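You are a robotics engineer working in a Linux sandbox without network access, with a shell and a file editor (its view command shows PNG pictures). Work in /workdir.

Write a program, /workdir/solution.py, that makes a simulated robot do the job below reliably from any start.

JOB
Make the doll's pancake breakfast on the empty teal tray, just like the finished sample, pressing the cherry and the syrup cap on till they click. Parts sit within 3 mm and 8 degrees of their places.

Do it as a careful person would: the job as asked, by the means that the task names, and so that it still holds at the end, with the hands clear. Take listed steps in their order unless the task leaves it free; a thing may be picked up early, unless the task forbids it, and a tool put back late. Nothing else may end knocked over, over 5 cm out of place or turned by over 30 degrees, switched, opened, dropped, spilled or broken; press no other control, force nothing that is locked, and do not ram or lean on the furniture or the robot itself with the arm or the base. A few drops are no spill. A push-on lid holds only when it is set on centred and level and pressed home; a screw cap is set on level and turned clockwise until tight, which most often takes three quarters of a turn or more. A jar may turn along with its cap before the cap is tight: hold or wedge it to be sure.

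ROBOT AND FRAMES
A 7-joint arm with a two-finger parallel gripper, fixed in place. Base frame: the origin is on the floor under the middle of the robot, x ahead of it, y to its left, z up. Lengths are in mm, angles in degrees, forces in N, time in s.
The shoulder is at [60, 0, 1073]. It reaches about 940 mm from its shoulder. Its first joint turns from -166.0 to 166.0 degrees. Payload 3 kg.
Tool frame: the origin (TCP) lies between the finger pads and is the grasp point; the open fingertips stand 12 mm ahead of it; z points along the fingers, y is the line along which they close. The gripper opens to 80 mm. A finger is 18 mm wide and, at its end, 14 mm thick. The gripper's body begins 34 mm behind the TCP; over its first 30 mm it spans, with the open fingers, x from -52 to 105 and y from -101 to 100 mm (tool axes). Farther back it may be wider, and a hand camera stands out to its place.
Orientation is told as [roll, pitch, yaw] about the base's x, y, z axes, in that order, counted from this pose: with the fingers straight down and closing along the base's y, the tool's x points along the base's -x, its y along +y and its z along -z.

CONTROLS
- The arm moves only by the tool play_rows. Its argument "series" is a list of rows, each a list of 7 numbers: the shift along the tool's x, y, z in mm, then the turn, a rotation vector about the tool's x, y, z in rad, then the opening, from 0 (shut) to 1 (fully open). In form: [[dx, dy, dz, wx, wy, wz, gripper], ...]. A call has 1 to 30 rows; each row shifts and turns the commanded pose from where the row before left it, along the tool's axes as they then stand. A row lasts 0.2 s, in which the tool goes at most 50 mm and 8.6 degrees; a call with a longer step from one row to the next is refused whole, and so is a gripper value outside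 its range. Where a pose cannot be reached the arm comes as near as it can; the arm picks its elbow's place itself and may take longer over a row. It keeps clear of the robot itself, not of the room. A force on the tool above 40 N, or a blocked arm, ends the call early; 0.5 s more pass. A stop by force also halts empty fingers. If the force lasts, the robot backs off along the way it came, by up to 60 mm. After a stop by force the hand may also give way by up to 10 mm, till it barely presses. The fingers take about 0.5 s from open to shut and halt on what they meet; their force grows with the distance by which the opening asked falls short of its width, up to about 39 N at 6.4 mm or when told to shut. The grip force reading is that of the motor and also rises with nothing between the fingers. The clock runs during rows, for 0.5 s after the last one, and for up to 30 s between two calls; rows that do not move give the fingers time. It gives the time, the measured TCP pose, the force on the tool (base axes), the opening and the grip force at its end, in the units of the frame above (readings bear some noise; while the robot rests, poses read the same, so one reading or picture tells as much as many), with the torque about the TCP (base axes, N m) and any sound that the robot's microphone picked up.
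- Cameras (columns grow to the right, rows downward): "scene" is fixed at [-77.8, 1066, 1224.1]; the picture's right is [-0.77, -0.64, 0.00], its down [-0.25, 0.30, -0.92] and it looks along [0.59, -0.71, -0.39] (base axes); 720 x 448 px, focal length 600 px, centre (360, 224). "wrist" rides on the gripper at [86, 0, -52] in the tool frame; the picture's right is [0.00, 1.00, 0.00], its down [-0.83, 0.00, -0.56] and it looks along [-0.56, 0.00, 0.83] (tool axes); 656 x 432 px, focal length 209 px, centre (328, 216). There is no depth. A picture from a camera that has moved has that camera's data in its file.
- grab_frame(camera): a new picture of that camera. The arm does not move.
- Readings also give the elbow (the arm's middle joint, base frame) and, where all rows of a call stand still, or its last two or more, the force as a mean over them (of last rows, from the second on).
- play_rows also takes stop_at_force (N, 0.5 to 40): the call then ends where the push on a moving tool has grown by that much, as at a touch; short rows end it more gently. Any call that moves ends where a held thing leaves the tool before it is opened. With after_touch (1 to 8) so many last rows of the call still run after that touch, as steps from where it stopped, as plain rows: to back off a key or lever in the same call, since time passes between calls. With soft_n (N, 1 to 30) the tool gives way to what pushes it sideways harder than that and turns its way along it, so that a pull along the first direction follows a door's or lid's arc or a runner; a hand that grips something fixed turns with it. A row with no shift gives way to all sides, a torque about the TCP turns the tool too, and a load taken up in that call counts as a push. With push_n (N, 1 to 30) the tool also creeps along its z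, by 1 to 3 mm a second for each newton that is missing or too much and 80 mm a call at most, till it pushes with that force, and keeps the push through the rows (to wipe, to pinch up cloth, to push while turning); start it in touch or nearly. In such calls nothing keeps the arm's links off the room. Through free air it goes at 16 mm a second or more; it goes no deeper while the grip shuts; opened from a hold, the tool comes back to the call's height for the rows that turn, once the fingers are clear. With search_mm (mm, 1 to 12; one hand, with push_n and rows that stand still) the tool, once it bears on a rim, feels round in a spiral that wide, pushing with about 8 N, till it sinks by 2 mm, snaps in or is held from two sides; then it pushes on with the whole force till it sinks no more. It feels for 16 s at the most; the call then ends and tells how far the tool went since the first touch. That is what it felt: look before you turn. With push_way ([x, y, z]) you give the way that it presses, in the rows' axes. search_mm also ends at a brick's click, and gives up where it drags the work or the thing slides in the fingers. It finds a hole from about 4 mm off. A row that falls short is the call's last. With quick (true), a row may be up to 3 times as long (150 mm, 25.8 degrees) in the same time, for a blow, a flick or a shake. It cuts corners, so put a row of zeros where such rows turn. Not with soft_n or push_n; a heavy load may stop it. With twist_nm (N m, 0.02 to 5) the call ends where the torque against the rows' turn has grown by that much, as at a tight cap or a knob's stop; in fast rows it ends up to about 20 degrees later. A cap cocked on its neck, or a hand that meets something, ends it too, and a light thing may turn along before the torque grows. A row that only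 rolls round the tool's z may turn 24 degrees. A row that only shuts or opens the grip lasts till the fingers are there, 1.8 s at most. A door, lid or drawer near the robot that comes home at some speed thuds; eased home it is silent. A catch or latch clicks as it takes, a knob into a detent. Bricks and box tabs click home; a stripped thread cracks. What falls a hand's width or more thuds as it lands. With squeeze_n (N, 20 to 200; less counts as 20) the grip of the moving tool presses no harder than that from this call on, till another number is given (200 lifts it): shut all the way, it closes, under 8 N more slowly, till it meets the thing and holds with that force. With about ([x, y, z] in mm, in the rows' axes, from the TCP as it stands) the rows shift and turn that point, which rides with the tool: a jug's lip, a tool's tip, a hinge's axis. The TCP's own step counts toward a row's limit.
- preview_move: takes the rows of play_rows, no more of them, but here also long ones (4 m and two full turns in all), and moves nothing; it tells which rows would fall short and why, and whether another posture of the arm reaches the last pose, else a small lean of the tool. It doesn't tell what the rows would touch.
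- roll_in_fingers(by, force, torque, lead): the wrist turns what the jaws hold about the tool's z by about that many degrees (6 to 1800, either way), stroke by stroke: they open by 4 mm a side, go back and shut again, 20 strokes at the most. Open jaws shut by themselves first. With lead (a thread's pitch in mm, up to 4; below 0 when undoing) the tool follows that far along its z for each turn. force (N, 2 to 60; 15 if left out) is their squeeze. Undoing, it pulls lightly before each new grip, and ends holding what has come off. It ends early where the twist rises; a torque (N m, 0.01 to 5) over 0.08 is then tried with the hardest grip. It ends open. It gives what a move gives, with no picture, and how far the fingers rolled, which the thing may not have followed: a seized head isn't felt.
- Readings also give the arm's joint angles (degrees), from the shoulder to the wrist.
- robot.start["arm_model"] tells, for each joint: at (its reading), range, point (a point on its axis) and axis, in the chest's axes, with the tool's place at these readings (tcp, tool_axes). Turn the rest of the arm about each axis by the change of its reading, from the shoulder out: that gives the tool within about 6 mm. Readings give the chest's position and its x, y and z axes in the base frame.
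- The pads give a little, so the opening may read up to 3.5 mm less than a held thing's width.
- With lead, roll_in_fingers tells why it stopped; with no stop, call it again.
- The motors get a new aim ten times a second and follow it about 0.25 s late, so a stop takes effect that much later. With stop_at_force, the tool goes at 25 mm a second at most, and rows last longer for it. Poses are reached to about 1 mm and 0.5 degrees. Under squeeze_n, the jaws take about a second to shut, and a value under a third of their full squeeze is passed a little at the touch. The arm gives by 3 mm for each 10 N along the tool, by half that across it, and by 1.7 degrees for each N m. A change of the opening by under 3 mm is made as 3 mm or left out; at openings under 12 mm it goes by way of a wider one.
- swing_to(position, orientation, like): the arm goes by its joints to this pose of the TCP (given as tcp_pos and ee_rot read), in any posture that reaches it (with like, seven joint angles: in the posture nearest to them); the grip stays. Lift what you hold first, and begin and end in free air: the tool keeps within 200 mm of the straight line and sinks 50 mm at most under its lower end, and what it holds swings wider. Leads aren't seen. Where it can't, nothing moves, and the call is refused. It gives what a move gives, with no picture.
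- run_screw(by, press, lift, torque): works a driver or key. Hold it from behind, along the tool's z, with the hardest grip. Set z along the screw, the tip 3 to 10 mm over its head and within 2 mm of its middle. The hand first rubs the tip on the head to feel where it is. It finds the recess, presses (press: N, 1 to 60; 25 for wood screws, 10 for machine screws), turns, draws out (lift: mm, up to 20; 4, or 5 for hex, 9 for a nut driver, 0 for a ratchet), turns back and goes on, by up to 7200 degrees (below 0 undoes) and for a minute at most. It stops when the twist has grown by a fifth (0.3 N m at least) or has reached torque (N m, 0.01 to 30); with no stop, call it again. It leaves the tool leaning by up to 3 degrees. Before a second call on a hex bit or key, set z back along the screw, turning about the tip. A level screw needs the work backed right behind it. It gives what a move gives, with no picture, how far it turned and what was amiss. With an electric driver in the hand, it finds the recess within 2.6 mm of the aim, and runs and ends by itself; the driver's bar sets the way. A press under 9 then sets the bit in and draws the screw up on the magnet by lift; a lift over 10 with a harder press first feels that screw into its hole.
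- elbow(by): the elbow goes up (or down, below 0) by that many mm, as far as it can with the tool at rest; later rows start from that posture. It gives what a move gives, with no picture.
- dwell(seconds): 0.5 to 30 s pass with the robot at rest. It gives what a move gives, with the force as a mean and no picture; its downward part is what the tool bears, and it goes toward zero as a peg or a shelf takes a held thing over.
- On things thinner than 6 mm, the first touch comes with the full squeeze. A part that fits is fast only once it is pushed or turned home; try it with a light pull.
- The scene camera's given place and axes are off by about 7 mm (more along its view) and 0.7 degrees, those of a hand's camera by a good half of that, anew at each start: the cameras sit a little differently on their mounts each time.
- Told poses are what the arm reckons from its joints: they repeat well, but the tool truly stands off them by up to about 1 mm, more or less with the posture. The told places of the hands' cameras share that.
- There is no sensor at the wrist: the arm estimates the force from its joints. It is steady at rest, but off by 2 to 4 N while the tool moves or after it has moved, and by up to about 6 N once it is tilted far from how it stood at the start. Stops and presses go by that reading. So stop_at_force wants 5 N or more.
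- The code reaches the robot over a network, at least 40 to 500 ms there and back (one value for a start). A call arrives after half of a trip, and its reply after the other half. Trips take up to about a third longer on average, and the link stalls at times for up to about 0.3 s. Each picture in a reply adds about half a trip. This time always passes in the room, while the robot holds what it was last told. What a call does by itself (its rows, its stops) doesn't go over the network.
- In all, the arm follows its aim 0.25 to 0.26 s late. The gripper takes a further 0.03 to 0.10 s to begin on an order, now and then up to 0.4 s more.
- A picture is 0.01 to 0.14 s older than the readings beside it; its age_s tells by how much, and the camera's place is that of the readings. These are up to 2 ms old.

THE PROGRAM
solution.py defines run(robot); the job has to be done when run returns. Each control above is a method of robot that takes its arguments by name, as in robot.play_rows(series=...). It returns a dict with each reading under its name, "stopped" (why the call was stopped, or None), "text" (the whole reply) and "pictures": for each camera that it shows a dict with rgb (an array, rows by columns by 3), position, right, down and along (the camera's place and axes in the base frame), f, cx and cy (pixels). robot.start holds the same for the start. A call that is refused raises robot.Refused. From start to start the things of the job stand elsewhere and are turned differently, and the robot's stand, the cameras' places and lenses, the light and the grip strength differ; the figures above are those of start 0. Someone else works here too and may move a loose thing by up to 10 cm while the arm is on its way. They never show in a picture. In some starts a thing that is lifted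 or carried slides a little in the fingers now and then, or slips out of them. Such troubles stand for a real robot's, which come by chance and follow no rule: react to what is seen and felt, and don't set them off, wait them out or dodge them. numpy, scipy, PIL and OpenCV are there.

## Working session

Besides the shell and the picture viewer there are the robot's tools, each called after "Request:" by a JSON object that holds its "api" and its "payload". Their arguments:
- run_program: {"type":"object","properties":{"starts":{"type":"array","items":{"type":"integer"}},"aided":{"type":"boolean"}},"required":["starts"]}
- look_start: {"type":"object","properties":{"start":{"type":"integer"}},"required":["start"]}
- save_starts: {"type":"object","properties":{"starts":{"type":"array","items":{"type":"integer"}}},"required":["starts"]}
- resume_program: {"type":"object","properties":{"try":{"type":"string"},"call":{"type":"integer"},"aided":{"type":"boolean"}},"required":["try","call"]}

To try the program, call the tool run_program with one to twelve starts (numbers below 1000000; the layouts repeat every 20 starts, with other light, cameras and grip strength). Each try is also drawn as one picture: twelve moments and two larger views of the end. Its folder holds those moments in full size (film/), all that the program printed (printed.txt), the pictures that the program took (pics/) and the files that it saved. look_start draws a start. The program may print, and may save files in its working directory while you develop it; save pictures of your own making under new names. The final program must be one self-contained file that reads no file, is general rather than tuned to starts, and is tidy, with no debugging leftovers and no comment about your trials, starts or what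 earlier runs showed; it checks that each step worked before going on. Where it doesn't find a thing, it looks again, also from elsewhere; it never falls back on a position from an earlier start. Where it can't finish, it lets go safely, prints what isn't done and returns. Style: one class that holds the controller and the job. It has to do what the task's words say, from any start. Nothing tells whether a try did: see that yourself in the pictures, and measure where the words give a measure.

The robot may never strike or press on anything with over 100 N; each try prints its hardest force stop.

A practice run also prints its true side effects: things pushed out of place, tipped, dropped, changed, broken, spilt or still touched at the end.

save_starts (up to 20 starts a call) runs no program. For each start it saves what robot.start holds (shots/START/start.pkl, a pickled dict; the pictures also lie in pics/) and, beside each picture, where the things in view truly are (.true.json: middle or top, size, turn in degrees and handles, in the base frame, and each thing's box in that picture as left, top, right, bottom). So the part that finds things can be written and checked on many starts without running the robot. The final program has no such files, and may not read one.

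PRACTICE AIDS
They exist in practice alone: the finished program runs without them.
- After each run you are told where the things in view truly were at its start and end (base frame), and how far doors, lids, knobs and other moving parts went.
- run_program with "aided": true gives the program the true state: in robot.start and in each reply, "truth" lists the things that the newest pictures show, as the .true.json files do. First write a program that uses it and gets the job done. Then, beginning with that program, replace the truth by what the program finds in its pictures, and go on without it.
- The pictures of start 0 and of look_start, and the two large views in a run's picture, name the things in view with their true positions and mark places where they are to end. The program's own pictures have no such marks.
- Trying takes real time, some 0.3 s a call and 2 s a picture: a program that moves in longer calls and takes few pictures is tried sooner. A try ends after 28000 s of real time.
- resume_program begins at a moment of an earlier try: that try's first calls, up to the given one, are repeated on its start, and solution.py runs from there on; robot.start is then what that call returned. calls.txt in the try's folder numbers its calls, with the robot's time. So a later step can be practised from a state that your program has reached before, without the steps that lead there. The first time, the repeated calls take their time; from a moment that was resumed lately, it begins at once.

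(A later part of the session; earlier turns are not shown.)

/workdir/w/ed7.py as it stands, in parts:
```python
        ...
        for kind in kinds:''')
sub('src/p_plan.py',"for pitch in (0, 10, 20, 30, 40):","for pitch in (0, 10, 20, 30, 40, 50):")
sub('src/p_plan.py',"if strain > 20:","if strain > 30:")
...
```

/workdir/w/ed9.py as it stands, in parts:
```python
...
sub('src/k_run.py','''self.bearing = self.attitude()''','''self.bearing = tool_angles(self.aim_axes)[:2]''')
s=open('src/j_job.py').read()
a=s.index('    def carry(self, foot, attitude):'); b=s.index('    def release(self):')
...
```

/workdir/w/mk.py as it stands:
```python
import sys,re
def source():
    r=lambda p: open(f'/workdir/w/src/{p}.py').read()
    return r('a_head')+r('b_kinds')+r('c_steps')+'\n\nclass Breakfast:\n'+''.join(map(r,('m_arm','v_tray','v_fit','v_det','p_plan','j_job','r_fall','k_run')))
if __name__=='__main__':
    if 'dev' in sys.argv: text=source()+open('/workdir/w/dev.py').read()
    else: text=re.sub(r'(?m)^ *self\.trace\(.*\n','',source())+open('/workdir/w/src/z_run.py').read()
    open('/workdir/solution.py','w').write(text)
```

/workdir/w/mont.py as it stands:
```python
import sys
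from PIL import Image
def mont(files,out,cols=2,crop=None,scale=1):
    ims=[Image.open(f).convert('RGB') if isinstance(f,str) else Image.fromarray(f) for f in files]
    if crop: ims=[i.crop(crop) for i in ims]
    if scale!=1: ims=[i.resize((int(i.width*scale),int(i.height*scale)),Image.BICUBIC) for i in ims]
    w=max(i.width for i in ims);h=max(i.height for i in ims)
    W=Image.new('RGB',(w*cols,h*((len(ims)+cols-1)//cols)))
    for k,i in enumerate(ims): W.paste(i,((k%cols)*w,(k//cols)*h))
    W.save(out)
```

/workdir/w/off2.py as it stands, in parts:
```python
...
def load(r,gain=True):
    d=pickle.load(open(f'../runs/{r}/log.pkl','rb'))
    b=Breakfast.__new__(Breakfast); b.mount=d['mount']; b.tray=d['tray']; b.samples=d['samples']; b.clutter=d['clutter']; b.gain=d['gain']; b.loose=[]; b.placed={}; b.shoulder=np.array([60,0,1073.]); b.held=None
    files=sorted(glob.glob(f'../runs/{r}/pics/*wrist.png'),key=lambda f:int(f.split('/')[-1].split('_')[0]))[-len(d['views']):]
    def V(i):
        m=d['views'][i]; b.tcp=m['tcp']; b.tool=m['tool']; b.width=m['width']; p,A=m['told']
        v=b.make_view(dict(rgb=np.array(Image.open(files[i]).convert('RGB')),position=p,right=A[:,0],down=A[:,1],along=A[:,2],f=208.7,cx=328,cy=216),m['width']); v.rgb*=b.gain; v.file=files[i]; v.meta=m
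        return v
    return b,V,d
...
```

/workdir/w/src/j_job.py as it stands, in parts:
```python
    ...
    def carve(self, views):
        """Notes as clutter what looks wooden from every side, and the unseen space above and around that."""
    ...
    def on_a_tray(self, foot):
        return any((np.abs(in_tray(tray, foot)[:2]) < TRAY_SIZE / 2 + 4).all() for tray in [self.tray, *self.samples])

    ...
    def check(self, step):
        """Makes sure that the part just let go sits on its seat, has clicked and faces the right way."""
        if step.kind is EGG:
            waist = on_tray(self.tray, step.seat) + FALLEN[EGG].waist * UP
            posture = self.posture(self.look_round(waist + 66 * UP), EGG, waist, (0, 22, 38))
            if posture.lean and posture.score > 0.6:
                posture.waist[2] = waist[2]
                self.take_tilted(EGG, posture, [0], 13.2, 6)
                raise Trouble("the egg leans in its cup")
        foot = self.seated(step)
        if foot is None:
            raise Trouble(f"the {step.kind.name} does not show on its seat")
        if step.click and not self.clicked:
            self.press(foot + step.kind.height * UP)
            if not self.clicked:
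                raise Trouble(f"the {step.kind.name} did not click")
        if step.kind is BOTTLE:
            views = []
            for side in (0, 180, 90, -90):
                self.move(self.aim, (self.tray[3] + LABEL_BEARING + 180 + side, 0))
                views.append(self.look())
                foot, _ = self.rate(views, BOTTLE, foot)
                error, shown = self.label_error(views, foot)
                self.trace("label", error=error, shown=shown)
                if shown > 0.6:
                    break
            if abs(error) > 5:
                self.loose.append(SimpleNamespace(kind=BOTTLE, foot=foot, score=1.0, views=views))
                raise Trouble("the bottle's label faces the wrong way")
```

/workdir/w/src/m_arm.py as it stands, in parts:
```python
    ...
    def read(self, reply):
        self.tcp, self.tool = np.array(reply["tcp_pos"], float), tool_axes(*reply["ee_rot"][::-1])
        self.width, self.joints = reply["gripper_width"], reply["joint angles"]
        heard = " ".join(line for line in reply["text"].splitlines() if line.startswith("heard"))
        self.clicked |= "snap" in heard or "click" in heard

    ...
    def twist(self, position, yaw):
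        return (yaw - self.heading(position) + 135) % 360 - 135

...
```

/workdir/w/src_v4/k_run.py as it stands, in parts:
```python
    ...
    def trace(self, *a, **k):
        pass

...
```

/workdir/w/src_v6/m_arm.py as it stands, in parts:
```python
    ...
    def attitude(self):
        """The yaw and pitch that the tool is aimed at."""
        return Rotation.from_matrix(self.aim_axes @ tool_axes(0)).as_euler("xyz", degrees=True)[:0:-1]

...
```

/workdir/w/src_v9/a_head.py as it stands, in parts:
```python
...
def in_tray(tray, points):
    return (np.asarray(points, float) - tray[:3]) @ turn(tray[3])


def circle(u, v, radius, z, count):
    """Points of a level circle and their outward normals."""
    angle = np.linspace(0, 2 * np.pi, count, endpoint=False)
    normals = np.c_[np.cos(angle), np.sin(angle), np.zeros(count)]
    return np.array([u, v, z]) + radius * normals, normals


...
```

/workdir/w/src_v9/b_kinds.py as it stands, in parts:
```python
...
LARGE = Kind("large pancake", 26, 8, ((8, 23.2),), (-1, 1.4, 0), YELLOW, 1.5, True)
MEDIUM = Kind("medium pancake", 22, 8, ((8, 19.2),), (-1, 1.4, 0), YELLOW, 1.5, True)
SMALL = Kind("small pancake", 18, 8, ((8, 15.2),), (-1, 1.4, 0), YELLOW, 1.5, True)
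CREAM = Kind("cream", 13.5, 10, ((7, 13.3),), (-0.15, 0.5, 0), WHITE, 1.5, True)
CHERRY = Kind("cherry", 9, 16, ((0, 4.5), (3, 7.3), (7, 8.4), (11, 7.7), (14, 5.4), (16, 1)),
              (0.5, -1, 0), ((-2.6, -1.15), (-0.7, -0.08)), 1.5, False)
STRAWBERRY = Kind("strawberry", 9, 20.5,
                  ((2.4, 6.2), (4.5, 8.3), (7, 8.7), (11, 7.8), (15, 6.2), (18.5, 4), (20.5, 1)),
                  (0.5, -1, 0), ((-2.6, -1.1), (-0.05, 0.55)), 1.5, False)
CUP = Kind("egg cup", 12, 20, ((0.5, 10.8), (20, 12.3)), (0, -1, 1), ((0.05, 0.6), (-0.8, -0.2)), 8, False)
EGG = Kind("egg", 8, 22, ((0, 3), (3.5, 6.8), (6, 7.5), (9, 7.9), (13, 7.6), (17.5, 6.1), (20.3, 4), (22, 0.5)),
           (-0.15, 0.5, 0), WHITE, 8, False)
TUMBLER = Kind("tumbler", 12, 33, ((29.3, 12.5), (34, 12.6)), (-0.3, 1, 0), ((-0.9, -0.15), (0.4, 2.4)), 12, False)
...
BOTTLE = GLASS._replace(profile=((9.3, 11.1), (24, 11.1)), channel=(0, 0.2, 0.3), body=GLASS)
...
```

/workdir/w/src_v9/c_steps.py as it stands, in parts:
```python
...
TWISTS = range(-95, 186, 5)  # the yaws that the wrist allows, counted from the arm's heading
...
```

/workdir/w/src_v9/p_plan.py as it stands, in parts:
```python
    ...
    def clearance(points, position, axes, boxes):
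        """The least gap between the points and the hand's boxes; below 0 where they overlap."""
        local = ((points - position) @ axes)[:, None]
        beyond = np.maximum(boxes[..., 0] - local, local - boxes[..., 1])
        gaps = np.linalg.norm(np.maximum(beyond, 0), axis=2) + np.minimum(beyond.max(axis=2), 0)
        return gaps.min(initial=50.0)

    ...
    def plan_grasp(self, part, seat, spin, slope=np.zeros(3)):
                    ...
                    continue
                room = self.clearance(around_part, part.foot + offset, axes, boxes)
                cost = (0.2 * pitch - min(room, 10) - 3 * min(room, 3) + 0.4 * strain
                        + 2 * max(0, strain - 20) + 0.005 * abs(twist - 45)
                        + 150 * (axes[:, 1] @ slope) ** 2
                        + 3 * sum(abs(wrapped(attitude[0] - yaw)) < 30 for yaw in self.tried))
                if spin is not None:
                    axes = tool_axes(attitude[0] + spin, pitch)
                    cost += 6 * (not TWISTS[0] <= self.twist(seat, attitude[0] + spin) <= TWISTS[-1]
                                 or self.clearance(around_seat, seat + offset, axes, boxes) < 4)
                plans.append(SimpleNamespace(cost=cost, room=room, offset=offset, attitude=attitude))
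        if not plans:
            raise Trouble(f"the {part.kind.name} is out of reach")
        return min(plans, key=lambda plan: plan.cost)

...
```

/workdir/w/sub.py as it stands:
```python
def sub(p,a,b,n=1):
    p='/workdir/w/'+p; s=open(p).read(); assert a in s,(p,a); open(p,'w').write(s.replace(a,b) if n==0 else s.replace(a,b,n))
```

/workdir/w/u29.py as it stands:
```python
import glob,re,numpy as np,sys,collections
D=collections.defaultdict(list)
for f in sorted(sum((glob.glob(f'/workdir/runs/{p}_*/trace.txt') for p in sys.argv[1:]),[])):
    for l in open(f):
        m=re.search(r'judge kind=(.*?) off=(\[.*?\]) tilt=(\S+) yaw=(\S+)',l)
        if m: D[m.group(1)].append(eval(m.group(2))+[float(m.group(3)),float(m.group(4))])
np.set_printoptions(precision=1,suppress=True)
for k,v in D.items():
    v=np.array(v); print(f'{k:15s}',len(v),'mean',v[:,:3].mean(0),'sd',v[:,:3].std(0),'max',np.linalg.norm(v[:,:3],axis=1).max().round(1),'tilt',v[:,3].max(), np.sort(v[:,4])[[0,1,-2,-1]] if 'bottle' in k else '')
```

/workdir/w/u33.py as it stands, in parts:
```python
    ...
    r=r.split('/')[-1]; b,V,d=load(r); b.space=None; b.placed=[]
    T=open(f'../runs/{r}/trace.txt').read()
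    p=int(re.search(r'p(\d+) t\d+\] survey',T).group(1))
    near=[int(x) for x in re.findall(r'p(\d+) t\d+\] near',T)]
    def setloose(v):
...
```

```bash
cd /workdir/w; python - <<'EOF'
from sub import sub
sub('src/p_plan.py','''                    cost += 6 * (not TWISTS[0] <= self.twist(seat, attitude[0] + spin) <= TWISTS[-1]
                                 or self.clearance(around_seat, seat + offset, axes, boxes) < 4)
''','''                    if (not TWISTS[0] <= self.twist(seat, attitude[0] + spin) <= TWISTS[-1]
                            or self.clearance(around_seat, seat + offset, axes, boxes) < 4):
                        cost += 12 if self.on_a_tray(part.foot) else 6
''')
sub('src/j_job.py','''            if abs(error) > 5:
''','''            if abs(error) > (3 if len(self.tried) < 4 else 6):  # pressing the cap on may turn it a little more
''')
EOF
python mk.py dev
```

```text
(no output)
```

Request:
{"api": "run_program", "payload": {"starts": [10006,10015,10019,10001,10002,10004,10008,10009,10010,10014,10017,10018], "aided": true}}

```text
start 10006: the program ran to its end; ended at 711 s after 419 calls; force stops 0; side effects: none; picture: runs/053_start10006/film.png
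truly, at the start (base frame, mm): doll breakfast tray middle [577.0, 471.0, 799.0], turned -45.0 degrees; large foam pancake middle [417.0, 556.0, 764.0], turned -45.0 degrees; large foam pancake middle [748.0, 187.0, 764.0], turned -45.0 degrees; medium foam pancake middle [766.0, 279.0, 764.0], turned -114.0 degrees; medium foam pancake middle [415.0, 409.0, 764.0], turned -44.0 degrees; small foam pancake middle [878.0, 244.0, 764.0], turned 39.0 degrees; small foam pancake middle [689.0, 339.0, 764.0], turned -99.0 degrees; foam cream swirl middle [516.0, 370.0, 765.0], turned 55.0 degrees; toy strawberry middle [642.0, 290.0, 770.0], turned -8.0 degrees; toy strawberry middle [510.0, 600.0, 770.0], turned -14.0 degrees; toy strawberry middle [683.0, 228.0, 770.0], turned -44.0 degrees; doll egg cup middle [535.0, 273.0, 770.0], turned 32.0 degrees; toy egg middle [483.0, 285.0, 771.0], turned 101.0 degrees; toy juice tumbler middle [896.0, 182.0, 776.0], turned -34.0 degrees; toy syrup bottle middle [700.0, 149.0, 781.0], turned -168.0 degrees; toy cherry middle [464.0, 619.0, 768.0], turned -171.0 degrees
truly, at the end (base frame, mm): doll breakfast tray middle [577.0, 471.0, 799.0], turned -45.0 degrees; large foam pancake middle [537.0, 510.0, 777.0], turned -14.0 degrees; large foam pancake middle [538.0, 509.0, 785.0], turned 21.0 degrees; medium foam pancake middle [537.0, 510.0, 793.0], turned -54.0 degrees; medium foam pancake middle [537.0, 510.0, 801.0], turned -15.0 degrees; small foam pancake middle [538.0, 510.0, 809.0], turned -14.0 degrees; small foam pancake middle [538.0, 509.0, 817.0], turned -49.0 degrees; foam cream swirl middle [537.0, 509.0, 826.0], turned 106.0 degrees; toy strawberry middle [581.0, 407.0, 781.0], turned -141.0 degrees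; toy strawberry middle [554.0, 432.0, 781.0], turned -110.0 degrees; toy strawberry middle [607.0, 381.0, 781.0], turned 178.0 degrees; doll egg cup middle [613.0, 437.0, 779.0], turned -14.0 degrees; toy egg middle [614.0, 437.0, 791.0], turned -11.0 degrees; toy juice tumbler middle [664.0, 440.0, 785.0], turned 85.0 degrees; toy syrup bottle middle [617.0, 488.0, 790.0], turned -42.0 degrees; toy cherry middle [537.0, 509.0, 840.0], turned 173.0 degrees
The breakfast is made.
JUDGE [] 1.7 t=711 pics=89

start 10015: the program ran to its end; ended at 882 s after 445 calls; force stops 0; side effects: none; picture: runs/053_start10015/film.png
truly, at the start (base frame, mm): doll breakfast tray middle [541.0, 488.0, 799.0], turned -43.0 degrees; large foam pancake middle [402.0, 585.0, 764.0], turned 177.0 degrees; large foam pancake middle [702.0, 234.0, 764.0], turned -5.0 degrees; medium foam pancake middle [743.0, 362.0, 764.0], turned 161.0 degrees; medium foam pancake middle [338.0, 506.0, 764.0], turned 22.0 degrees; small foam pancake middle [739.0, 143.0, 764.0], turned -132.0 degrees; small foam pancake middle [680.0, 406.0, 764.0], turned 71.0 degrees; foam cream swirl middle [375.0, 435.0, 765.0], turned -92.0 degrees; toy strawberry middle [520.0, 356.0, 770.0], turned -61.0 degrees; toy strawberry middle [646.0, 163.0, 770.0], turned 94.0 degrees; toy strawberry middle [417.0, 390.0, 770.0], turned -118.0 degrees; doll egg cup middle [545.0, 306.0, 770.0], turned 91.0 degrees; toy egg middle [794.0, 287.0, 771.0], turned 50.0 degrees; toy juice tumbler middle [590.0, 260.0, 776.0], turned -135.0 degrees; toy syrup bottle middle [782.0, 179.0, 781.0], turned 82.0 degrees; toy cherry middle [444.0, 430.0, 768.0], turned -153.0 degrees
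truly, at the end (base frame, mm): doll breakfast tray middle [541.0, 488.0, 799.0], turned -43.0 degrees; large foam pancake middle [501.0, 526.0, 785.0], turned -156.0 degrees; large foam pancake middle [501.0, 526.0, 777.0], turned 58.0 degrees; medium foam pancake middle [501.0, 526.0, 793.0], turned -135.0 degrees; medium foam pancake middle [501.0, 526.0, 801.0], turned 43.0 degrees; small foam pancake middle [501.0, 526.0, 809.0], turned -62.0 degrees; small foam pancake middle [501.0, 526.0, 817.0], turned 102.0 degrees; foam cream swirl middle [501.0, 526.0, 826.0], turned -63.0 degrees; toy strawberry middle [520.0, 448.0, 781.0], turned 70.0 degrees; toy strawberry middle [573.0, 400.0, 781.0], turned -33.0 degrees; toy strawberry middle [546.0, 425.0, 781.0], turned 107.0 degrees; doll egg cup middle [579.0, 456.0, 779.0], turned 146.0 degrees; toy egg middle [579.0, 456.0, 791.0], turned -136.0 degrees; toy juice tumbler middle [629.0, 460.0, 785.0], turned 143.0 degrees; toy syrup bottle middle [580.0, 507.0, 790.0], turned -43.0 degrees; toy cherry middle [501.0, 526.0, 840.0], turned -116.0 degrees
the bottle's label faces the wrong way
The breakfast is made.
JUDGE [] 1.4 t=881 pics=96

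start 10019: the program ran to its end; ended at 759 s after 475 calls; force stops 0; side effects: none; picture: runs/053_start10019/film.png
truly, at the start (base frame, mm): doll breakfast tray middle [452.0, 297.0, 799.0], turned -45.0 degrees; large foam pancake middle [328.0, 412.0, 764.0], turned -28.0 degrees; large foam pancake middle [674.0, 103.0, 764.0], turned -179.0 degrees; medium foam pancake middle [425.0, 142.0, 764.0], turned 157.0 degrees; medium foam pancake middle [276.0, 341.0, 764.0], turned -46.0 degrees; small foam pancake middle [598.0, 76.0, 764.0], turned 133.0 degrees; small foam pancake middle [566.0, -30.0, 764.0], turned 60.0 degrees; foam cream swirl middle [344.0, 194.0, 765.0], turned 62.0 degrees; toy strawberry middle [648.0, 183.0, 770.0], turned 116.0 degrees; toy strawberry middle [556.0, 126.0, 770.0], turned 178.0 degrees; toy strawberry middle [366.0, 238.0, 770.0], turned 168.0 degrees; doll egg cup middle [486.0, 22.0, 770.0], turned -89.0 degrees; toy egg middle [523.0, 60.0, 771.0], turned -142.0 degrees; toy juice tumbler middle [589.0, 236.0, 776.0], turned 143.0 degrees; toy syrup bottle middle [655.0, -43.0, 781.0], turned 32.0 degrees; toy cherry middle [391.0, 442.0, 768.0], turned 169.0 degrees
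truly, at the end (base frame, mm): doll breakfast tray middle [452.0, 297.0, 799.0], turned -45.0 degrees; large foam pancake middle [413.0, 336.0, 785.0], turned -12.0 degrees; large foam pancake middle [413.0, 336.0, 777.0], turned -101.0 degrees; medium foam pancake middle [413.0, 336.0, 793.0], turned -145.0 degrees; medium foam pancake middle [413.0, 336.0, 801.0], turned -31.0 degrees; small foam pancake middle [413.0, 336.0, 817.0], turned -145.0 degrees; small foam pancake middle [413.0, 336.0, 809.0], turned 140.0 degrees; foam cream swirl middle [413.0, 336.0, 826.0], turned 108.0 degrees; toy strawberry middle [481.0, 208.0, 781.0], turned 16.0 degrees; toy strawberry middle [430.0, 258.0, 781.0], turned -26.0 degrees; toy strawberry middle [456.0, 232.0, 781.0], turned 31.0 degrees; doll egg cup middle [490.0, 263.0, 779.0], turned 140.0 degrees; toy egg middle [491.0, 264.0, 791.0], turned 131.0 degrees; toy juice tumbler middle [540.0, 266.0, 785.0], turned 13.0 degrees; toy syrup bottle middle [492.0, 314.0, 790.0], turned -43.0 degrees; toy cherry middle [413.0, 336.0, 840.0], turned -166.0 degrees
the bottle's label faces the wrong way
the egg cup does not go onto its seat
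The breakfast is made.
JUDGE [] 2.4 t=759 pics=98

start 10001: the program ran to its end; ended at 805 s after 433 calls; force stops 0; side effects: none; picture: runs/053_start10001/film.png
truly, at the start (base frame, mm): doll breakfast tray middle [417.0, 545.0, 799.0], turned -45.0 degrees; large foam pancake middle [295.0, 659.0, 764.0], turned -52.0 degrees; large foam pancake middle [641.0, 364.0, 764.0], turned 105.0 degrees; medium foam pancake middle [672.0, 239.0, 764.0], turned -117.0 degrees; medium foam pancake middle [197.0, 562.0, 764.0], turned -46.0 degrees; small foam pancake middle [571.0, 410.0, 764.0], turned -38.0 degrees; small foam pancake middle [395.0, 398.0, 764.0], turned -35.0 degrees; foam cream swirl middle [271.0, 523.0, 765.0], turned 102.0 degrees; toy strawberry middle [522.0, 424.0, 770.0], turned 130.0 degrees; toy strawberry middle [415.0, 345.0, 770.0], turned 28.0 degrees; toy strawberry middle [471.0, 396.0, 770.0], turned -63.0 degrees; doll egg cup middle [592.0, 218.0, 770.0], turned 21.0 degrees; toy egg middle [379.0, 449.0, 771.0], turned 67.0 degrees; toy juice tumbler middle [315.0, 456.0, 776.0], turned 128.0 degrees; toy syrup bottle middle [716.0, 296.0, 781.0], turned -10.0 degrees; toy cherry middle [115.0, 632.0, 768.0], turned -72.0 degrees
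truly, at the end (base frame, mm): doll breakfast tray middle [417.0, 545.0, 799.0], turned -45.0 degrees; large foam pancake middle [378.0, 584.0, 785.0], turned -47.0 degrees; large foam pancake middle [378.0, 584.0, 777.0], turned 155.0 degrees; medium foam pancake middle [378.0, 584.0, 801.0], turned -72.0 degrees; medium foam pancake middle [378.0, 584.0, 793.0], turned -46.0 degrees; small foam pancake middle [378.0, 584.0, 809.0], turned 8.0 degrees; small foam pancake middle [378.0, 584.0, 817.0], turned -10.0 degrees; foam cream swirl middle [378.0, 584.0, 826.0], turned 140.0 degrees; toy strawberry middle [420.0, 480.0, 781.0], turned -34.0 degrees; toy strawberry middle [445.0, 455.0, 781.0], turned -112.0 degrees; toy strawberry middle [395.0, 506.0, 781.0], turned 75.0 degrees; doll egg cup middle [453.0, 511.0, 779.0], turned -18.0 degrees; toy egg middle [453.0, 511.0, 791.0], turned -36.0 degrees; toy juice tumbler middle [505.0, 513.0, 785.0], turned 40.0 degrees; toy syrup bottle middle [457.0, 562.0, 790.0], turned -44.0 degrees; toy cherry middle [378.0, 584.0, 840.0], turned -76.0 degrees
the tumbler does not show clearly
The breakfast is made.
JUDGE [] 1.2 t=804 pics=101

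start 10002: the program ran to its end; ended at 674 s after 411 calls; force stops 0; side effects: none; picture: runs/053_start10002/film.png
truly, at the start (base frame, mm): doll breakfast tray middle [488.0, 333.0, 799.0], turned -45.0 degrees; large foam pancake middle [360.0, 435.0, 764.0], turned -46.0 degrees; large foam pancake middle [701.0, 56.0, 764.0], turned -134.0 degrees; medium foam pancake middle [767.0, 105.0, 764.0], turned -141.0 degrees; medium foam pancake middle [305.0, 316.0, 764.0], turned -75.0 degrees; small foam pancake middle [548.0, 164.0, 764.0], turned 120.0 degrees; small foam pancake middle [433.0, 185.0, 764.0], turned -110.0 degrees; foam cream swirl middle [377.0, 298.0, 765.0], turned 64.0 degrees; toy strawberry middle [377.0, 222.0, 770.0], turned 109.0 degrees; toy strawberry middle [597.0, 140.0, 770.0], turned -43.0 degrees; toy strawberry middle [426.0, 257.0, 770.0], turned -138.0 degrees; doll egg cup middle [636.0, 70.0, 770.0], turned 134.0 degrees; toy egg middle [557.0, 43.0, 771.0], turned -128.0 degrees; toy juice tumbler middle [713.0, 181.0, 776.0], turned -150.0 degrees; toy syrup bottle middle [798.0, 14.0, 781.0], turned -165.0 degrees; toy cherry middle [186.0, 378.0, 768.0], turned -124.0 degrees
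truly, at the end (base frame, mm): doll breakfast tray middle [488.0, 333.0, 799.0], turned -45.0 degrees; large foam pancake middle [449.0, 372.0, 785.0], turned -21.0 degrees; large foam pancake middle [449.0, 372.0, 777.0], turned -61.0 degrees; medium foam pancake middle [449.0, 372.0, 793.0], turned -77.0 degrees; medium foam pancake middle [449.0, 372.0, 801.0], turned -47.0 degrees; small foam pancake middle [449.0, 372.0, 809.0], turned 174.0 degrees; small foam pancake middle [449.0, 372.0, 817.0], turned -42.0 degrees; foam cream swirl middle [449.0, 372.0, 826.0], turned 117.0 degrees; toy strawberry middle [465.0, 294.0, 781.0], turned -116.0 degrees; toy strawberry middle [491.0, 269.0, 781.0], turned -121.0 degrees; toy strawberry middle [517.0, 243.0, 781.0], turned 92.0 degrees; doll egg cup middle [524.0, 299.0, 779.0], turned 114.0 degrees; toy egg middle [524.0, 300.0, 791.0], turned 150.0 degrees; toy juice tumbler middle [575.0, 302.0, 785.0], turned 134.0 degrees; toy syrup bottle middle [527.0, 349.0, 790.0], turned -45.0 degrees; toy cherry middle [449.0, 372.0, 840.0], turned -122.0 degrees
The breakfast is made.
JUDGE [] 1.2 t=674 pics=89

start 10004: the program ran to its end; ended at 948 s after 470 calls; force stops 0; side effects: none; picture: runs/053_start10004/film.png
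truly, at the start (base frame, mm): doll breakfast tray middle [382.0, 439.0, 799.0], turned -45.0 degrees; large foam pancake middle [300.0, 583.0, 764.0], turned -30.0 degrees; large foam pancake middle [619.0, 46.0, 764.0], turned 35.0 degrees; medium foam pancake middle [377.0, 229.0, 764.0], turned 138.0 degrees; medium foam pancake middle [213.0, 505.0, 764.0], turned 54.0 degrees; small foam pancake middle [517.0, 331.0, 764.0], turned -69.0 degrees; small foam pancake middle [446.0, 172.0, 764.0], turned 36.0 degrees; foam cream swirl middle [198.0, 384.0, 765.0], turned -79.0 degrees; toy strawberry middle [453.0, 271.0, 770.0], turned -35.0 degrees; toy strawberry middle [273.0, 309.0, 770.0], turned 145.0 degrees; toy strawberry middle [253.0, 409.0, 770.0], turned 52.0 degrees; doll egg cup middle [650.0, 258.0, 770.0], turned -177.0 degrees; toy egg middle [683.0, 182.0, 771.0], turned 34.0 degrees; toy juice tumbler middle [547.0, 203.0, 776.0], turned 3.0 degrees; toy syrup bottle middle [678.0, 92.0, 781.0], turned -76.0 degrees; toy cherry middle [145.0, 482.0, 768.0], turned -87.0 degrees
truly, at the end (base frame, mm): doll breakfast tray middle [381.0, 438.0, 799.0], turned -45.0 degrees; large foam pancake middle [342.0, 477.0, 785.0], turned -42.0 degrees; large foam pancake middle [342.0, 477.0, 777.0], turned 110.0 degrees; medium foam pancake middle [342.0, 477.0, 801.0], turned -169.0 degrees; medium foam pancake middle [342.0, 476.0, 793.0], turned 59.0 degrees; small foam pancake middle [342.0, 477.0, 809.0], turned -23.0 degrees; small foam pancake middle [342.0, 477.0, 817.0], turned 104.0 degrees; foam cream swirl middle [342.0, 477.0, 826.0], turned -76.0 degrees; toy strawberry middle [359.0, 399.0, 781.0], turned 115.0 degrees; toy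 strawberry middle [410.0, 348.0, 781.0], turned -6.0 degrees; toy strawberry middle [385.0, 374.0, 781.0], turned -88.0 degrees; doll egg cup middle [418.0, 404.0, 779.0], turned 142.0 degrees; toy egg middle [418.0, 404.0, 791.0], turned -59.0 degrees; toy juice tumbler middle [468.0, 407.0, 785.0], turned -80.0 degrees; toy syrup bottle middle [421.0, 455.0, 790.0], turned -44.0 degrees; toy cherry middle [342.0, 477.0, 840.0], turned -86.0 degrees
the syrup bottle does not go onto its seat
the bottle's label faces the wrong way
The breakfast is made.
JUDGE [] 1.0 t=948 pics=101

start 10008: the program ran to its end; ended at 745 s after 444 calls; force stops 0; side effects: none; picture: runs/053_start10008/film.png
truly, at the start (base frame, mm): doll breakfast tray middle [495.0, 389.0, 799.0], turned -42.0 degrees; large foam pancake middle [392.0, 544.0, 764.0], turned -73.0 degrees; large foam pancake middle [516.0, 191.0, 764.0], turned -45.0 degrees; medium foam pancake middle [755.0, 125.0, 764.0], turned -148.0 degrees; medium foam pancake middle [275.0, 418.0, 764.0], turned -6.0 degrees; small foam pancake middle [698.0, 189.0, 764.0], turned -152.0 degrees; small foam pancake middle [768.0, 228.0, 764.0], turned 156.0 degrees; foam cream swirl middle [472.0, 239.0, 765.0], turned 109.0 degrees; toy strawberry middle [585.0, 279.0, 770.0], turned -48.0 degrees; toy strawberry middle [656.0, 284.0, 770.0], turned 36.0 degrees; toy strawberry middle [381.0, 267.0, 770.0], turned -179.0 degrees; doll egg cup middle [638.0, 34.0, 770.0], turned -48.0 degrees; toy egg middle [415.0, 333.0, 771.0], turned 73.0 degrees; toy juice tumbler middle [725.0, 52.0, 776.0], turned -42.0 degrees; toy syrup bottle middle [582.0, 166.0, 781.0], turned -157.0 degrees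; toy cherry middle [359.0, 319.0, 768.0], turned -165.0 degrees
truly, at the end (base frame, mm): doll breakfast tray middle [495.0, 390.0, 799.0], turned -42.0 degrees; large foam pancake middle [454.0, 427.0, 785.0], turned -39.0 degrees; large foam pancake middle [455.0, 426.0, 777.0], turned 17.0 degrees; medium foam pancake middle [455.0, 426.0, 793.0], turned -75.0 degrees; medium foam pancake middle [455.0, 427.0, 801.0], turned 21.0 degrees; small foam pancake middle [455.0, 427.0, 809.0], turned -89.0 degrees; small foam pancake middle [455.0, 427.0, 817.0], turned -129.0 degrees; foam cream swirl middle [455.0, 427.0, 826.0], turned 162.0 degrees; toy strawberry middle [502.0, 326.0, 781.0], turned 155.0 degrees; toy strawberry middle [529.0, 301.0, 781.0], turned -86.0 degrees; toy strawberry middle [475.0, 350.0, 781.0], turned -38.0 degrees; doll egg cup middle [534.0, 357.0, 779.0], turned 36.0 degrees; toy egg middle [533.0, 358.0, 791.0], turned -28.0 degrees; toy juice tumbler middle [585.0, 363.0, 785.0], turned -102.0 degrees; toy syrup bottle middle [535.0, 409.0, 790.0], turned -42.0 degrees; toy cherry middle [455.0, 427.0, 840.0], turned -120.0 degrees
the bottle's label faces the wrong way
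The breakfast is made.
JUDGE [] 1.4 t=744 pics=95

start 10009: the program ran to its end; ended at 750 s after 444 calls; force stops 0; side effects: none; picture: runs/053_start10009/film.png
truly, at the start (base frame, mm): doll breakfast tray middle [488.0, 403.0, 799.0], turned -45.0 degrees; large foam pancake middle [300.0, 430.0, 764.0], turned -65.0 degrees; large foam pancake middle [810.0, 163.0, 764.0], turned -72.0 degrees; medium foam pancake middle [616.0, 254.0, 764.0], turned 43.0 degrees; medium foam pancake middle [375.0, 281.0, 764.0], turned -102.0 degrees; small foam pancake middle [722.0, 41.0, 764.0], turned 147.0 degrees; small foam pancake middle [474.0, 213.0, 764.0], turned 19.0 degrees; foam cream swirl middle [351.0, 365.0, 765.0], turned -83.0 degrees; toy strawberry middle [539.0, 192.0, 770.0], turned -136.0 degrees; toy strawberry middle [446.0, 295.0, 770.0], turned -20.0 degrees; toy strawberry middle [649.0, 216.0, 770.0], turned -22.0 degrees; doll egg cup middle [594.0, 105.0, 770.0], turned -23.0 degrees; toy egg middle [661.0, 131.0, 771.0], turned 67.0 degrees; toy juice tumbler middle [593.0, 193.0, 776.0], turned -134.0 degrees; toy syrup bottle middle [693.0, 266.0, 781.0], turned 64.0 degrees; toy cherry middle [184.0, 523.0, 768.0], turned 93.0 degrees
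truly, at the end (base frame, mm): doll breakfast tray middle [488.0, 403.0, 799.0], turned -45.0 degrees; large foam pancake middle [449.0, 443.0, 777.0], turned -69.0 degrees; large foam pancake middle [449.0, 442.0, 785.0], turned 2.0 degrees; medium foam pancake middle [449.0, 442.0, 801.0], turned 97.0 degrees; medium foam pancake middle [449.0, 442.0, 793.0], turned -66.0 degrees; small foam pancake middle [449.0, 442.0, 809.0], turned -137.0 degrees; small foam pancake middle [449.0, 442.0, 817.0], turned 75.0 degrees; foam cream swirl middle [449.0, 442.0, 826.0], turned -55.0 degrees; toy strawberry middle [491.0, 339.0, 781.0], turned 106.0 degrees; toy strawberry middle [517.0, 313.0, 781.0], turned -158.0 degrees; toy strawberry middle [465.0, 364.0, 781.0], turned 105.0 degrees; doll egg cup middle [525.0, 369.0, 779.0], turned -50.0 degrees; toy egg middle [525.0, 370.0, 791.0], turned -21.0 degrees; toy juice tumbler middle [576.0, 372.0, 785.0], turned 148.0 degrees; toy syrup bottle middle [527.0, 420.0, 790.0], turned -43.0 degrees; toy cherry middle [449.0, 442.0, 840.0], turned 98.0 degrees
something stands too near the syrup bottle
the large pancake does not show clearly
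The breakfast is made.
JUDGE [] 1.1 t=750 pics=103

start 10010: the program ran to its end; ended at 701 s after 420 calls; force stops 0; side effects: none; picture: runs/053_start10010/film.png
truly, at the start (base frame, mm): doll breakfast tray middle [411.0, 406.0, 799.0], turned -46.0 degrees; large foam pancake middle [308.0, 527.0, 764.0], turned -125.0 degrees; large foam pancake middle [447.0, 202.0, 764.0], turned -19.0 degrees; medium foam pancake middle [608.0, 199.0, 764.0], turned -28.0 degrees; medium foam pancake middle [339.0, 309.0, 764.0], turned -66.0 degrees; small foam pancake middle [555.0, 124.0, 764.0], turned -70.0 degrees; small foam pancake middle [564.0, 324.0, 764.0], turned 91.0 degrees; foam cream swirl middle [237.0, 368.0, 765.0], turned 118.0 degrees; toy strawberry middle [295.0, 356.0, 770.0], turned -105.0 degrees; toy strawberry middle [417.0, 266.0, 770.0], turned 66.0 degrees; toy strawberry middle [256.0, 448.0, 770.0], turned 37.0 degrees; doll egg cup middle [747.0, 166.0, 770.0], turned 11.0 degrees; toy egg middle [475.0, 107.0, 771.0], turned -69.0 degrees; toy juice tumbler middle [668.0, 256.0, 776.0], turned -65.0 degrees; toy syrup bottle middle [545.0, 247.0, 781.0], turned 177.0 degrees; toy cherry middle [302.0, 258.0, 768.0], turned -48.0 degrees
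truly, at the end (base frame, mm): doll breakfast tray middle [411.0, 407.0, 799.0], turned -46.0 degrees; large foam pancake middle [374.0, 446.0, 777.0], turned -106.0 degrees; large foam pancake middle [373.0, 447.0, 785.0], turned 22.0 degrees; medium foam pancake middle [373.0, 446.0, 801.0], turned 17.0 degrees; medium foam pancake middle [373.0, 446.0, 793.0], turned -29.0 degrees; small foam pancake middle [373.0, 447.0, 817.0], turned -13.0 degrees; small foam pancake middle [374.0, 446.0, 809.0], turned 128.0 degrees; foam cream swirl middle [373.0, 446.0, 826.0], turned 135.0 degrees; toy strawberry middle [388.0, 368.0, 781.0], turned 24.0 degrees; toy strawberry middle [415.0, 342.0, 781.0], turned -56.0 degrees; toy strawberry middle [439.0, 316.0, 781.0], turned -139.0 degrees; doll egg cup middle [448.0, 372.0, 779.0], turned 81.0 degrees; toy egg middle [447.0, 372.0, 791.0], turned -165.0 degrees; toy juice tumbler middle [498.0, 375.0, 785.0], turned -148.0 degrees; toy syrup bottle middle [451.0, 424.0, 790.0], turned -46.0 degrees; toy cherry middle [373.0, 446.0, 840.0], turned -16.0 degrees
The breakfast is made.
JUDGE [] 1.7 t=700 pics=89

start 10014: the program ran to its end; ended at 718 s after 427 calls; force stops 0; side effects: none; picture: runs/053_start10014/film.png
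truly, at the start (base frame, mm): doll breakfast tray middle [537.0, 70.0, 799.0], turned -92.0 degrees; large foam pancake middle [497.0, 258.0, 764.0], turned -91.0 degrees; large foam pancake middle [388.0, -209.0, 764.0], turned -151.0 degrees; medium foam pancake middle [534.0, -131.0, 764.0], turned -53.0 degrees; medium foam pancake middle [343.0, 208.0, 764.0], turned 109.0 degrees; small foam pancake middle [553.0, -237.0, 764.0], turned -129.0 degrees; small foam pancake middle [428.0, -20.0, 764.0], turned -91.0 degrees; foam cream swirl middle [426.0, 186.0, 765.0], turned 20.0 degrees; toy strawberry middle [412.0, 247.0, 770.0], turned -39.0 degrees; toy strawberry middle [375.0, 124.0, 770.0], turned 147.0 degrees; toy strawberry middle [462.0, -196.0, 770.0], turned -103.0 degrees; doll egg cup middle [468.0, -308.0, 770.0], turned 52.0 degrees; toy egg middle [430.0, 93.0, 771.0], turned -144.0 degrees; toy juice tumbler middle [369.0, -61.0, 776.0], turned -105.0 degrees; toy syrup bottle middle [447.0, -117.0, 781.0], turned 82.0 degrees; toy cherry middle [367.0, 425.0, 768.0], turned 52.0 degrees
truly, at the end (base frame, mm): doll breakfast tray middle [537.0, 70.0, 799.0], turned -92.0 degrees; large foam pancake middle [538.0, 125.0, 777.0], turned -88.0 degrees; large foam pancake middle [538.0, 126.0, 785.0], turned -85.0 degrees; medium foam pancake middle [538.0, 125.0, 801.0], turned -3.0 degrees; medium foam pancake middle [538.0, 125.0, 793.0], turned 109.0 degrees; small foam pancake middle [538.0, 126.0, 817.0], turned -74.0 degrees; small foam pancake middle [538.0, 125.0, 809.0], turned -63.0 degrees; foam cream swirl middle [538.0, 125.0, 826.0], turned 24.0 degrees; toy strawberry middle [491.0, -12.0, 781.0], turned 162.0 degrees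; toy strawberry middle [494.0, 60.0, 781.0], turned -96.0 degrees; toy strawberry middle [492.0, 24.0, 781.0], turned 147.0 degrees; doll egg cup middle [537.0, 20.0, 779.0], turned 126.0 degrees; toy egg middle [537.0, 21.0, 791.0], turned 79.0 degrees; toy juice tumbler middle [574.0, -14.0, 785.0], turned 161.0 degrees; toy syrup bottle middle [576.0, 53.0, 790.0], turned -93.0 degrees; toy cherry middle [538.0, 125.0, 840.0], turned 32.0 degrees
The breakfast is made.
JUDGE [] 1.4 t=717 pics=89

start 10017: the program ran to its end; ended at 741 s after 411 calls; force stops 0; side effects: none; picture: runs/053_start10017/film.png
truly, at the start (base frame, mm): doll breakfast tray middle [488.0, 474.0, 799.0], turned -45.0 degrees; large foam pancake middle [336.0, 434.0, 764.0], turned -132.0 degrees; large foam pancake middle [742.0, 276.0, 764.0], turned -144.0 degrees; medium foam pancake middle [830.0, 201.0, 764.0], turned 55.0 degrees; medium foam pancake middle [285.0, 484.0, 764.0], turned -47.0 degrees; small foam pancake middle [752.0, 124.0, 764.0], turned 18.0 degrees; small foam pancake middle [566.0, 189.0, 764.0], turned -76.0 degrees; foam cream swirl middle [356.0, 360.0, 765.0], turned 40.0 degrees; toy strawberry middle [457.0, 355.0, 770.0], turned 163.0 degrees; toy strawberry middle [522.0, 270.0, 770.0], turned -177.0 degrees; toy strawberry middle [496.0, 331.0, 770.0], turned 168.0 degrees; doll egg cup middle [642.0, 184.0, 770.0], turned -23.0 degrees; toy egg middle [704.0, 189.0, 771.0], turned 44.0 degrees; toy juice tumbler middle [667.0, 320.0, 776.0], turned 104.0 degrees; toy syrup bottle middle [638.0, 246.0, 781.0], turned 37.0 degrees; toy cherry middle [332.0, 524.0, 768.0], turned 101.0 degrees
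truly, at the end (base frame, mm): doll breakfast tray middle [488.0, 474.0, 799.0], turned -45.0 degrees; large foam pancake middle [449.0, 513.0, 785.0], turned -105.0 degrees; large foam pancake middle [449.0, 513.0, 777.0], turned -83.0 degrees; medium foam pancake middle [449.0, 513.0, 793.0], turned 47.0 degrees; medium foam pancake middle [449.0, 513.0, 801.0], turned -35.0 degrees; small foam pancake middle [449.0, 513.0, 809.0], turned 88.0 degrees; small foam pancake middle [449.0, 513.0, 817.0], turned -17.0 degrees; foam cream swirl middle [449.0, 513.0, 826.0], turned 73.0 degrees; toy strawberry middle [492.0, 409.0, 781.0], turned 91.0 degrees; toy strawberry middle [465.0, 435.0, 781.0], turned -6.0 degrees; toy strawberry middle [516.0, 384.0, 781.0], turned 31.0 degrees; doll egg cup middle [524.0, 440.0, 779.0], turned -57.0 degrees; toy egg middle [524.0, 440.0, 791.0], turned -49.0 degrees; toy juice tumbler middle [575.0, 443.0, 785.0], turned 42.0 degrees; toy syrup bottle middle [528.0, 491.0, 790.0], turned -46.0 degrees; toy cherry middle [449.0, 513.0, 840.0], turned 111.0 degrees
The breakfast is made.
JUDGE [] 1.1 t=741 pics=89

start 10018: the program ran to its end; ended at 797 s after 442 calls; force stops 0; side effects: none; picture: runs/053_start10018/film.png
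truly, at the start (base frame, mm): doll breakfast tray middle [346.0, 474.0, 799.0], turned -45.0 degrees; large foam pancake middle [206.0, 568.0, 764.0], turned -39.0 degrees; large foam pancake middle [382.0, 245.0, 764.0], turned -72.0 degrees; medium foam pancake middle [507.0, 239.0, 764.0], turned -174.0 degrees; medium foam pancake middle [138.0, 499.0, 764.0], turned -45.0 degrees; small foam pancake middle [652.0, 173.0, 764.0], turned 46.0 degrees; small foam pancake middle [574.0, 302.0, 764.0], turned 63.0 degrees; foam cream swirl middle [233.0, 415.0, 765.0], turned 81.0 degrees; toy strawberry middle [188.0, 485.0, 770.0], turned 37.0 degrees; toy strawberry middle [272.0, 383.0, 770.0], turned 130.0 degrees; toy strawberry middle [187.0, 376.0, 770.0], turned -150.0 degrees; doll egg cup middle [452.0, 301.0, 770.0], turned 55.0 degrees; toy egg middle [513.0, 64.0, 771.0], turned 109.0 degrees; toy juice tumbler middle [338.0, 340.0, 776.0], turned 169.0 degrees; toy syrup bottle middle [478.0, 397.0, 781.0], turned -39.0 degrees; toy cherry middle [40.0, 606.0, 768.0], turned 75.0 degrees
truly, at the end (base frame, mm): doll breakfast tray middle [346.0, 474.0, 799.0], turned -45.0 degrees; large foam pancake middle [307.0, 513.0, 777.0], turned -36.0 degrees; large foam pancake middle [307.0, 513.0, 785.0], turned -32.0 degrees; medium foam pancake middle [307.0, 513.0, 801.0], turned -115.0 degrees; medium foam pancake middle [307.0, 513.0, 793.0], turned -45.0 degrees; small foam pancake middle [307.0, 513.0, 809.0], turned 109.0 degrees; small foam pancake middle [307.0, 513.0, 817.0], turned 120.0 degrees; foam cream swirl middle [307.0, 512.0, 826.0], turned 95.0 degrees; toy strawberry middle [375.0, 384.0, 781.0], turned -134.0 degrees;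 toy strawberry middle [324.0, 435.0, 781.0], turned -108.0 degrees; toy strawberry middle [350.0, 409.0, 781.0], turned 95.0 degrees; doll egg cup middle [382.0, 440.0, 779.0], turned 102.0 degrees; toy egg middle [383.0, 440.0, 791.0], turned 25.0 degrees; toy juice tumbler middle [434.0, 442.0, 785.0], turned 73.0 degrees; toy syrup bottle middle [386.0, 491.0, 790.0], turned -51.0 degrees; toy cherry middle [307.0, 513.0, 840.0], turned 59.0 degrees
the strawberry does not show clearly
The breakfast is made.
JUDGE [] 1.2 t=796 pics=101
```

```bash
cd /workdir/runs; grep "label e\|labelfit\|judge kind=syrup\|syrup cap" 053_start10018/trace.txt | grep -v survey | cut -c1-170; tail -14 053_start10018/moves.txt | cut -c1-150; echo; grep "judge kind=egg\|egg" 053_start10019/trace.txt | grep -v survey| cut -c1-170; echo; sed -n 3,12p 053_start10009/trace.txt | cut -c1-700; cd ../w; python u29.py 052 053
```

```text
[40 p18 t78] labelfit n=10 e=(-10.17,0.63) true=-6.17
[52 p21 t132] labelfit n=13 e=(-9.17,1.00) true=-6.17
[64 p24 t149] labelfit n=1 e=(1.83,0.89) true=2.83
[64 p24 t149] label error=1.83 shown=0.89
[416 p96 t756] grasp kind=syrup cap at=[494.4,349.0,759.8] score=0.96 room=26.13 att=(83.78,0)
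[421 p98 t762] near foot=[494.4,348.4,759.8] kind=syrup cap scores=(1.00,1.00)
[430 p99 t778] hover step=syrup cap plan={cost=-9.92 room=3.29 lift=0 attitude=(26.37,0)} tray=[-0.4,0.3,-0.1,0.1] marks=176
[442 p101 t796] judge kind=syrup bottle off=[0.3,0.3,-0.5] tilt=0 yaw=-6.00
426 3 None 771.2 [494.8, 348.3, 801.0] [0.0, 0.0, 83.8] [0.7, 0.2, -1.9] 12.9 21.8 q -12.0  None  [] 
427 5 None 773.0 [465.4, 387.2, 801.3] [-0.3, 0.1, 69.0] [1.2, -0.6, -0.8] 12.9 22.0 q -14.3  None  [] 
428 4 None 774.5 [465.6, 386.7, 841.0] [-0.3, 0.1, 68.5] [1.4, -0.1, -0.5] 12.9 21.7 q -16.0  None  [] 
429 12 None 777.6 [386.0, 490.0, 840.8] [-0.2, 0.2, 26.5] [1.6, 0.7, -0.3] 12.9 21.6 q -21.6  None  [] 
431 3 None 779.2 [386.1, 491.5, 834.9] [-0.2, 0.2, 26.5] [1.1, -0.1, 0.1] 12.9 22.4 q -21.2  None  [] 
432 13 6.0 782.3 [386.1, 491.7, 821.9] [-0.2, 0.2, 26.5] [0.3, 0.2, 2.5] 12.9 21.3 q -20.3  stopped in row 12: the force on the tool changed by as muc
433 4 6.0 783.7 [386.1, 491.1, 821.7] [0.4, -0.2, 26.1] [1.3, -1.0, 2.9] 12.9 22.1 q -20.0  stopped in row 3: the force on the tool changed by as much
434 12 12 786.6 [386.1, 492.4, 819.3] [-0.2, 0.0, 26.1] [0.7, -0.7, 1.6] 12.6 20.1 q -20.0  stopped in row 11: the force on the tool changed by as muc
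435 2 None 787.7 [386.0, 491.0, 819.5] [-0.2, 0.0, 26.6] [0.7, 2.2, -1.2] 12.6 19.7 q -19.9  None  [] 
436 3 None 789.0 [385.9, 491.3, 818.5] [-0.2, 0.0, 26.6] [1.6, 0.8, -0.5] 22.5 0.1 q -19.8  None  [] 
437 4 None 790.5 [385.4, 490.9, 839.5] [-0.2, 0.0, 26.6] [0.6, -1.5, -1.7] 22.5 0.2 q -20.8  None  [] 
438 3 None 791.8 [385.7, 491.2, 879.0] [0.4, 0.1, 26.6] [1.7, 0.2, -1.0] 22.5 0.0 q -22.0  None  [] 
440 4 None 793.6 [385.8, 490.8, 959.8] [0.3, 0.1, 26.6] [1.3, 0.8, -0.4] 22.5 0.1 q -23.8  None  [] 
441 10 None 796.3 [334.9, 485.6, 941.4] [-0.1, 20.0, 60.5] [0.5, -0.2, 0.4] 22.5 0.0 q -19.0  None  [] 

[173 p46 t309] grasp kind=egg cup at=[484.5,22.0,760.2] score=0.80 room=38.11 att=(47.98,0)
[180 p48 t320] near foot=[485.1,21.9,760.3] kind=egg cup scores=(0.88,0.94)
[190 p49 t336] hover step=egg cup plan={cost=-10.51 room=4.30 lift=0.00 attitude=(26.48,0)} tray=[0.8,1.3,-0.0,0.4] marks=107
[194 p49 t342] trouble text=the egg cup does not go onto its seat
[201 p49 t357] grasp kind=egg cup at=[647.2,182.8,760.1] score=0.50 room=34.43 att=(82.30,0)
[207 p51 t365] near foot=[647.2,181.0,760.2] kind=egg cup scores=(0.94,1.00)
[217 p52 t381] hover step=egg cup plan={cost=-10.32 room=4.18 lift=0.00 attitude=(26.48,0)} tray=[0.4,0.5,-0.5,-0.2] marks=92
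[223 p53 t389] grasp kind=egg at=[522.6,59.7,760.2] score=0.95 room=35.42 att=(52.37,0)
[229 p55 t396] near foot=[522.5,59.5,760.3] kind=egg scores=(1.00,1.00)
[238 p56 t413] hover step=egg plan={cost=-7.79 room=2.63 lift=3.00 attitude=(-33.52,0)} tray=[0.4,0.2,-0.2,-0.0] marks=86
[475 p98 t759] judge kind=egg cup off=[0.9,0.8,0.0] tilt=0 yaw=-175.00
[475 p98 t759] judge kind=egg off=[0.9,2.2,0.0] tilt=0 yaw=176.00

[40 p18 t80] survey cpu=30.40 n=16 samples=([-324.2,0.5,-9.4]) clutter=374 loose=((large pa,1.00,[398,59]),(medium p,1.00,[6,-166]),(small pa,1.00,[421,-90]),(large pa,0.95,[-152,-115]),(egg cup,0.93,[286,-136]),(syrup ca,0.92,[74,-146]),(cream,0.91,[-70,-124]),(small pa,0.88,[125,-145]),(medium p,0.83,[196,-15]),(syrup bo,0.81,[242,48]),(strawber,0.77,[246,-18]),(egg,0.75,[315,-70]),(tumbler,0.72,[223,-74]),(strawber,0.66,[186,-113]),(strawber,0.66,[46,-106]),(cherry,0.63,[-300,-131]))
[40 p18 t80] labelfit n=10 e=(-109.04,0.32) true=-109.04
[40 p18 t80] grasp kind=syrup bottle at=[692.8,266.0,759.5] score=0.81 room=21.91 att=(137.79,0)
[46 p20 t120] near foot=[693.0,265.9,759.4] kind=syrup bottle scores=(0.88,0.85)
[46 p20 t120] trouble text=something stands too near the syrup bottle
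[47 p20 t123] labelfit n=10 e=(-108.04,0.33) true=-109.04
[47 p20 t123] grasp kind=syrup bottle at=[693.0,265.9,759.4] score=0.81 room=10.04 att=(152.79,0)
[52 p22 t128] near foot=[693.0,265.7,759.4] kind=syrup bottle scores=(0.85,0.85)
[57 p23 t136] labelfit n=13 e=(-109.04,1.00) true=-109.04
[57 p23 t136] picked yaw=43.75 foot=[-0.4,-0.0,21.0] w=21.60
syrup bottle    24 mean [ 0.1  0.3 -0.5] sd [0.6 0.5 0. ] max 1.8 tilt 0.0 [-6. -3.  6.  8.]
tumbler         24 mean [ 0.  -0.2 -0.5] sd [0.6 0.5 0. ] max 1.3 tilt 0.0 
strawberry      72 mean [-0.1 -0.2 -0.2] sd [0.6 0.5 0. ] max 1.7 tilt 0.0 
egg cup         24 mean [ 0.1 -0.1  0. ] sd [0.5 0.4 0. ] max 1.2 tilt 0.0 
egg             24 mean [-0. -0.  0.] sd [0.6 0.7 0. ] max 2.4 tilt 0.0 
large pancake   48 mean [-0.2  0.   0. ] sd [0.5 0.5 0. ] max 1.4 tilt 0.0 
medium pancake  48 mean [-0.1 -0.1  0. ] sd [0.5 0.5 0. ] max 1.4 tilt 0.0 
small pancake   48 mean [-0. -0.  0.] sd [0.5 0.5 0. ] max 1.4 tilt 0.0 
cream           24 mean [ 0.  -0.1  0. ] sd [0.3 0.6 0. ] max 1.4 tilt 0.0 
cherry          24 mean [-0.1 -0.1  1. ] sd [0.4 0.6 0. ] max 1.7 tilt 0.0 
```

```bash
cd /workdir/w; cat > u34.py <<'EOF'
from off2 import *
import sys,re
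N={'large foam pancake':LARGE,'medium foam pancake':MEDIUM,'small foam pancake':SMALL,'foam cream swirl':CREAM,'toy strawberry':STRAWBERRY,'doll egg cup':CUP,'toy egg':EGG,'toy juice tumbler':TUMBLER,'toy syrup bottle':BOTTLE,'toy cherry':CHERRY}
tiles=[]
for r in sorted(sum([glob.glob('../runs/'+a) for a in sys.argv[1:]],[])):
    r=r.split('/')[-1]; b,V,d=load(r); b.space=None; b.placed=[]
    T=open(f'../runs/{r}/trace.txt').read()
    p=int(re.search(r'p(\d+) t\d+\] survey',T).group(1))
    near=[int(x) for x in re.findall(r'p(\d+) t\d+\] near',T)]
    def setloose(v):
        b.loose=[SimpleNamespace(kind=N[t['name']],foot=np.array(t['centre'])-[0,0,N[t['name']].height/2]) for t in v if t['name'] in N]
    setloose(d['truth0']); b.carve([V(i) for i in range(p-10,p)]); C=[b.clutter]
    for q in near:
        setloose(d['views'][q-1]['truth']); b.carve([V(q-2),V(q-1)]); C.append(b.clutter)
    im=np.zeros((220,400,3),np.uint8)
    def px(P): q=in_tray(b.tray,P); return np.int32(np.c_[(q[...,0]+500)/2.7,(300-q[...,1])/2.7])
    for t in d['truth0']:
        if t['name'] in N: cv2.circle(im,tuple(px(np.array([t['centre']]))[0].tolist()),int(N[t['name']].radius/2.7),(255,255,0),1)
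    for x in px(C[0]): im[max(0,x[1]-1):x[1]+1,max(0,x[0]-1):x[0]+1]=(255,0,0)
    for x in px(np.vstack(C[1:])): im[max(0,x[1]-1):x[1]+1,max(0,x[0]-1):x[0]+1,1]=255
    cv2.putText(im,r,(5,210),0,.5,(255,255,255)); im[0]=im[:,0]=90; tiles.append(im)
mont(tiles,'a.png',cols=4)
EOF
python u34.py '052*' '053*'
```

```text
(no output)
```

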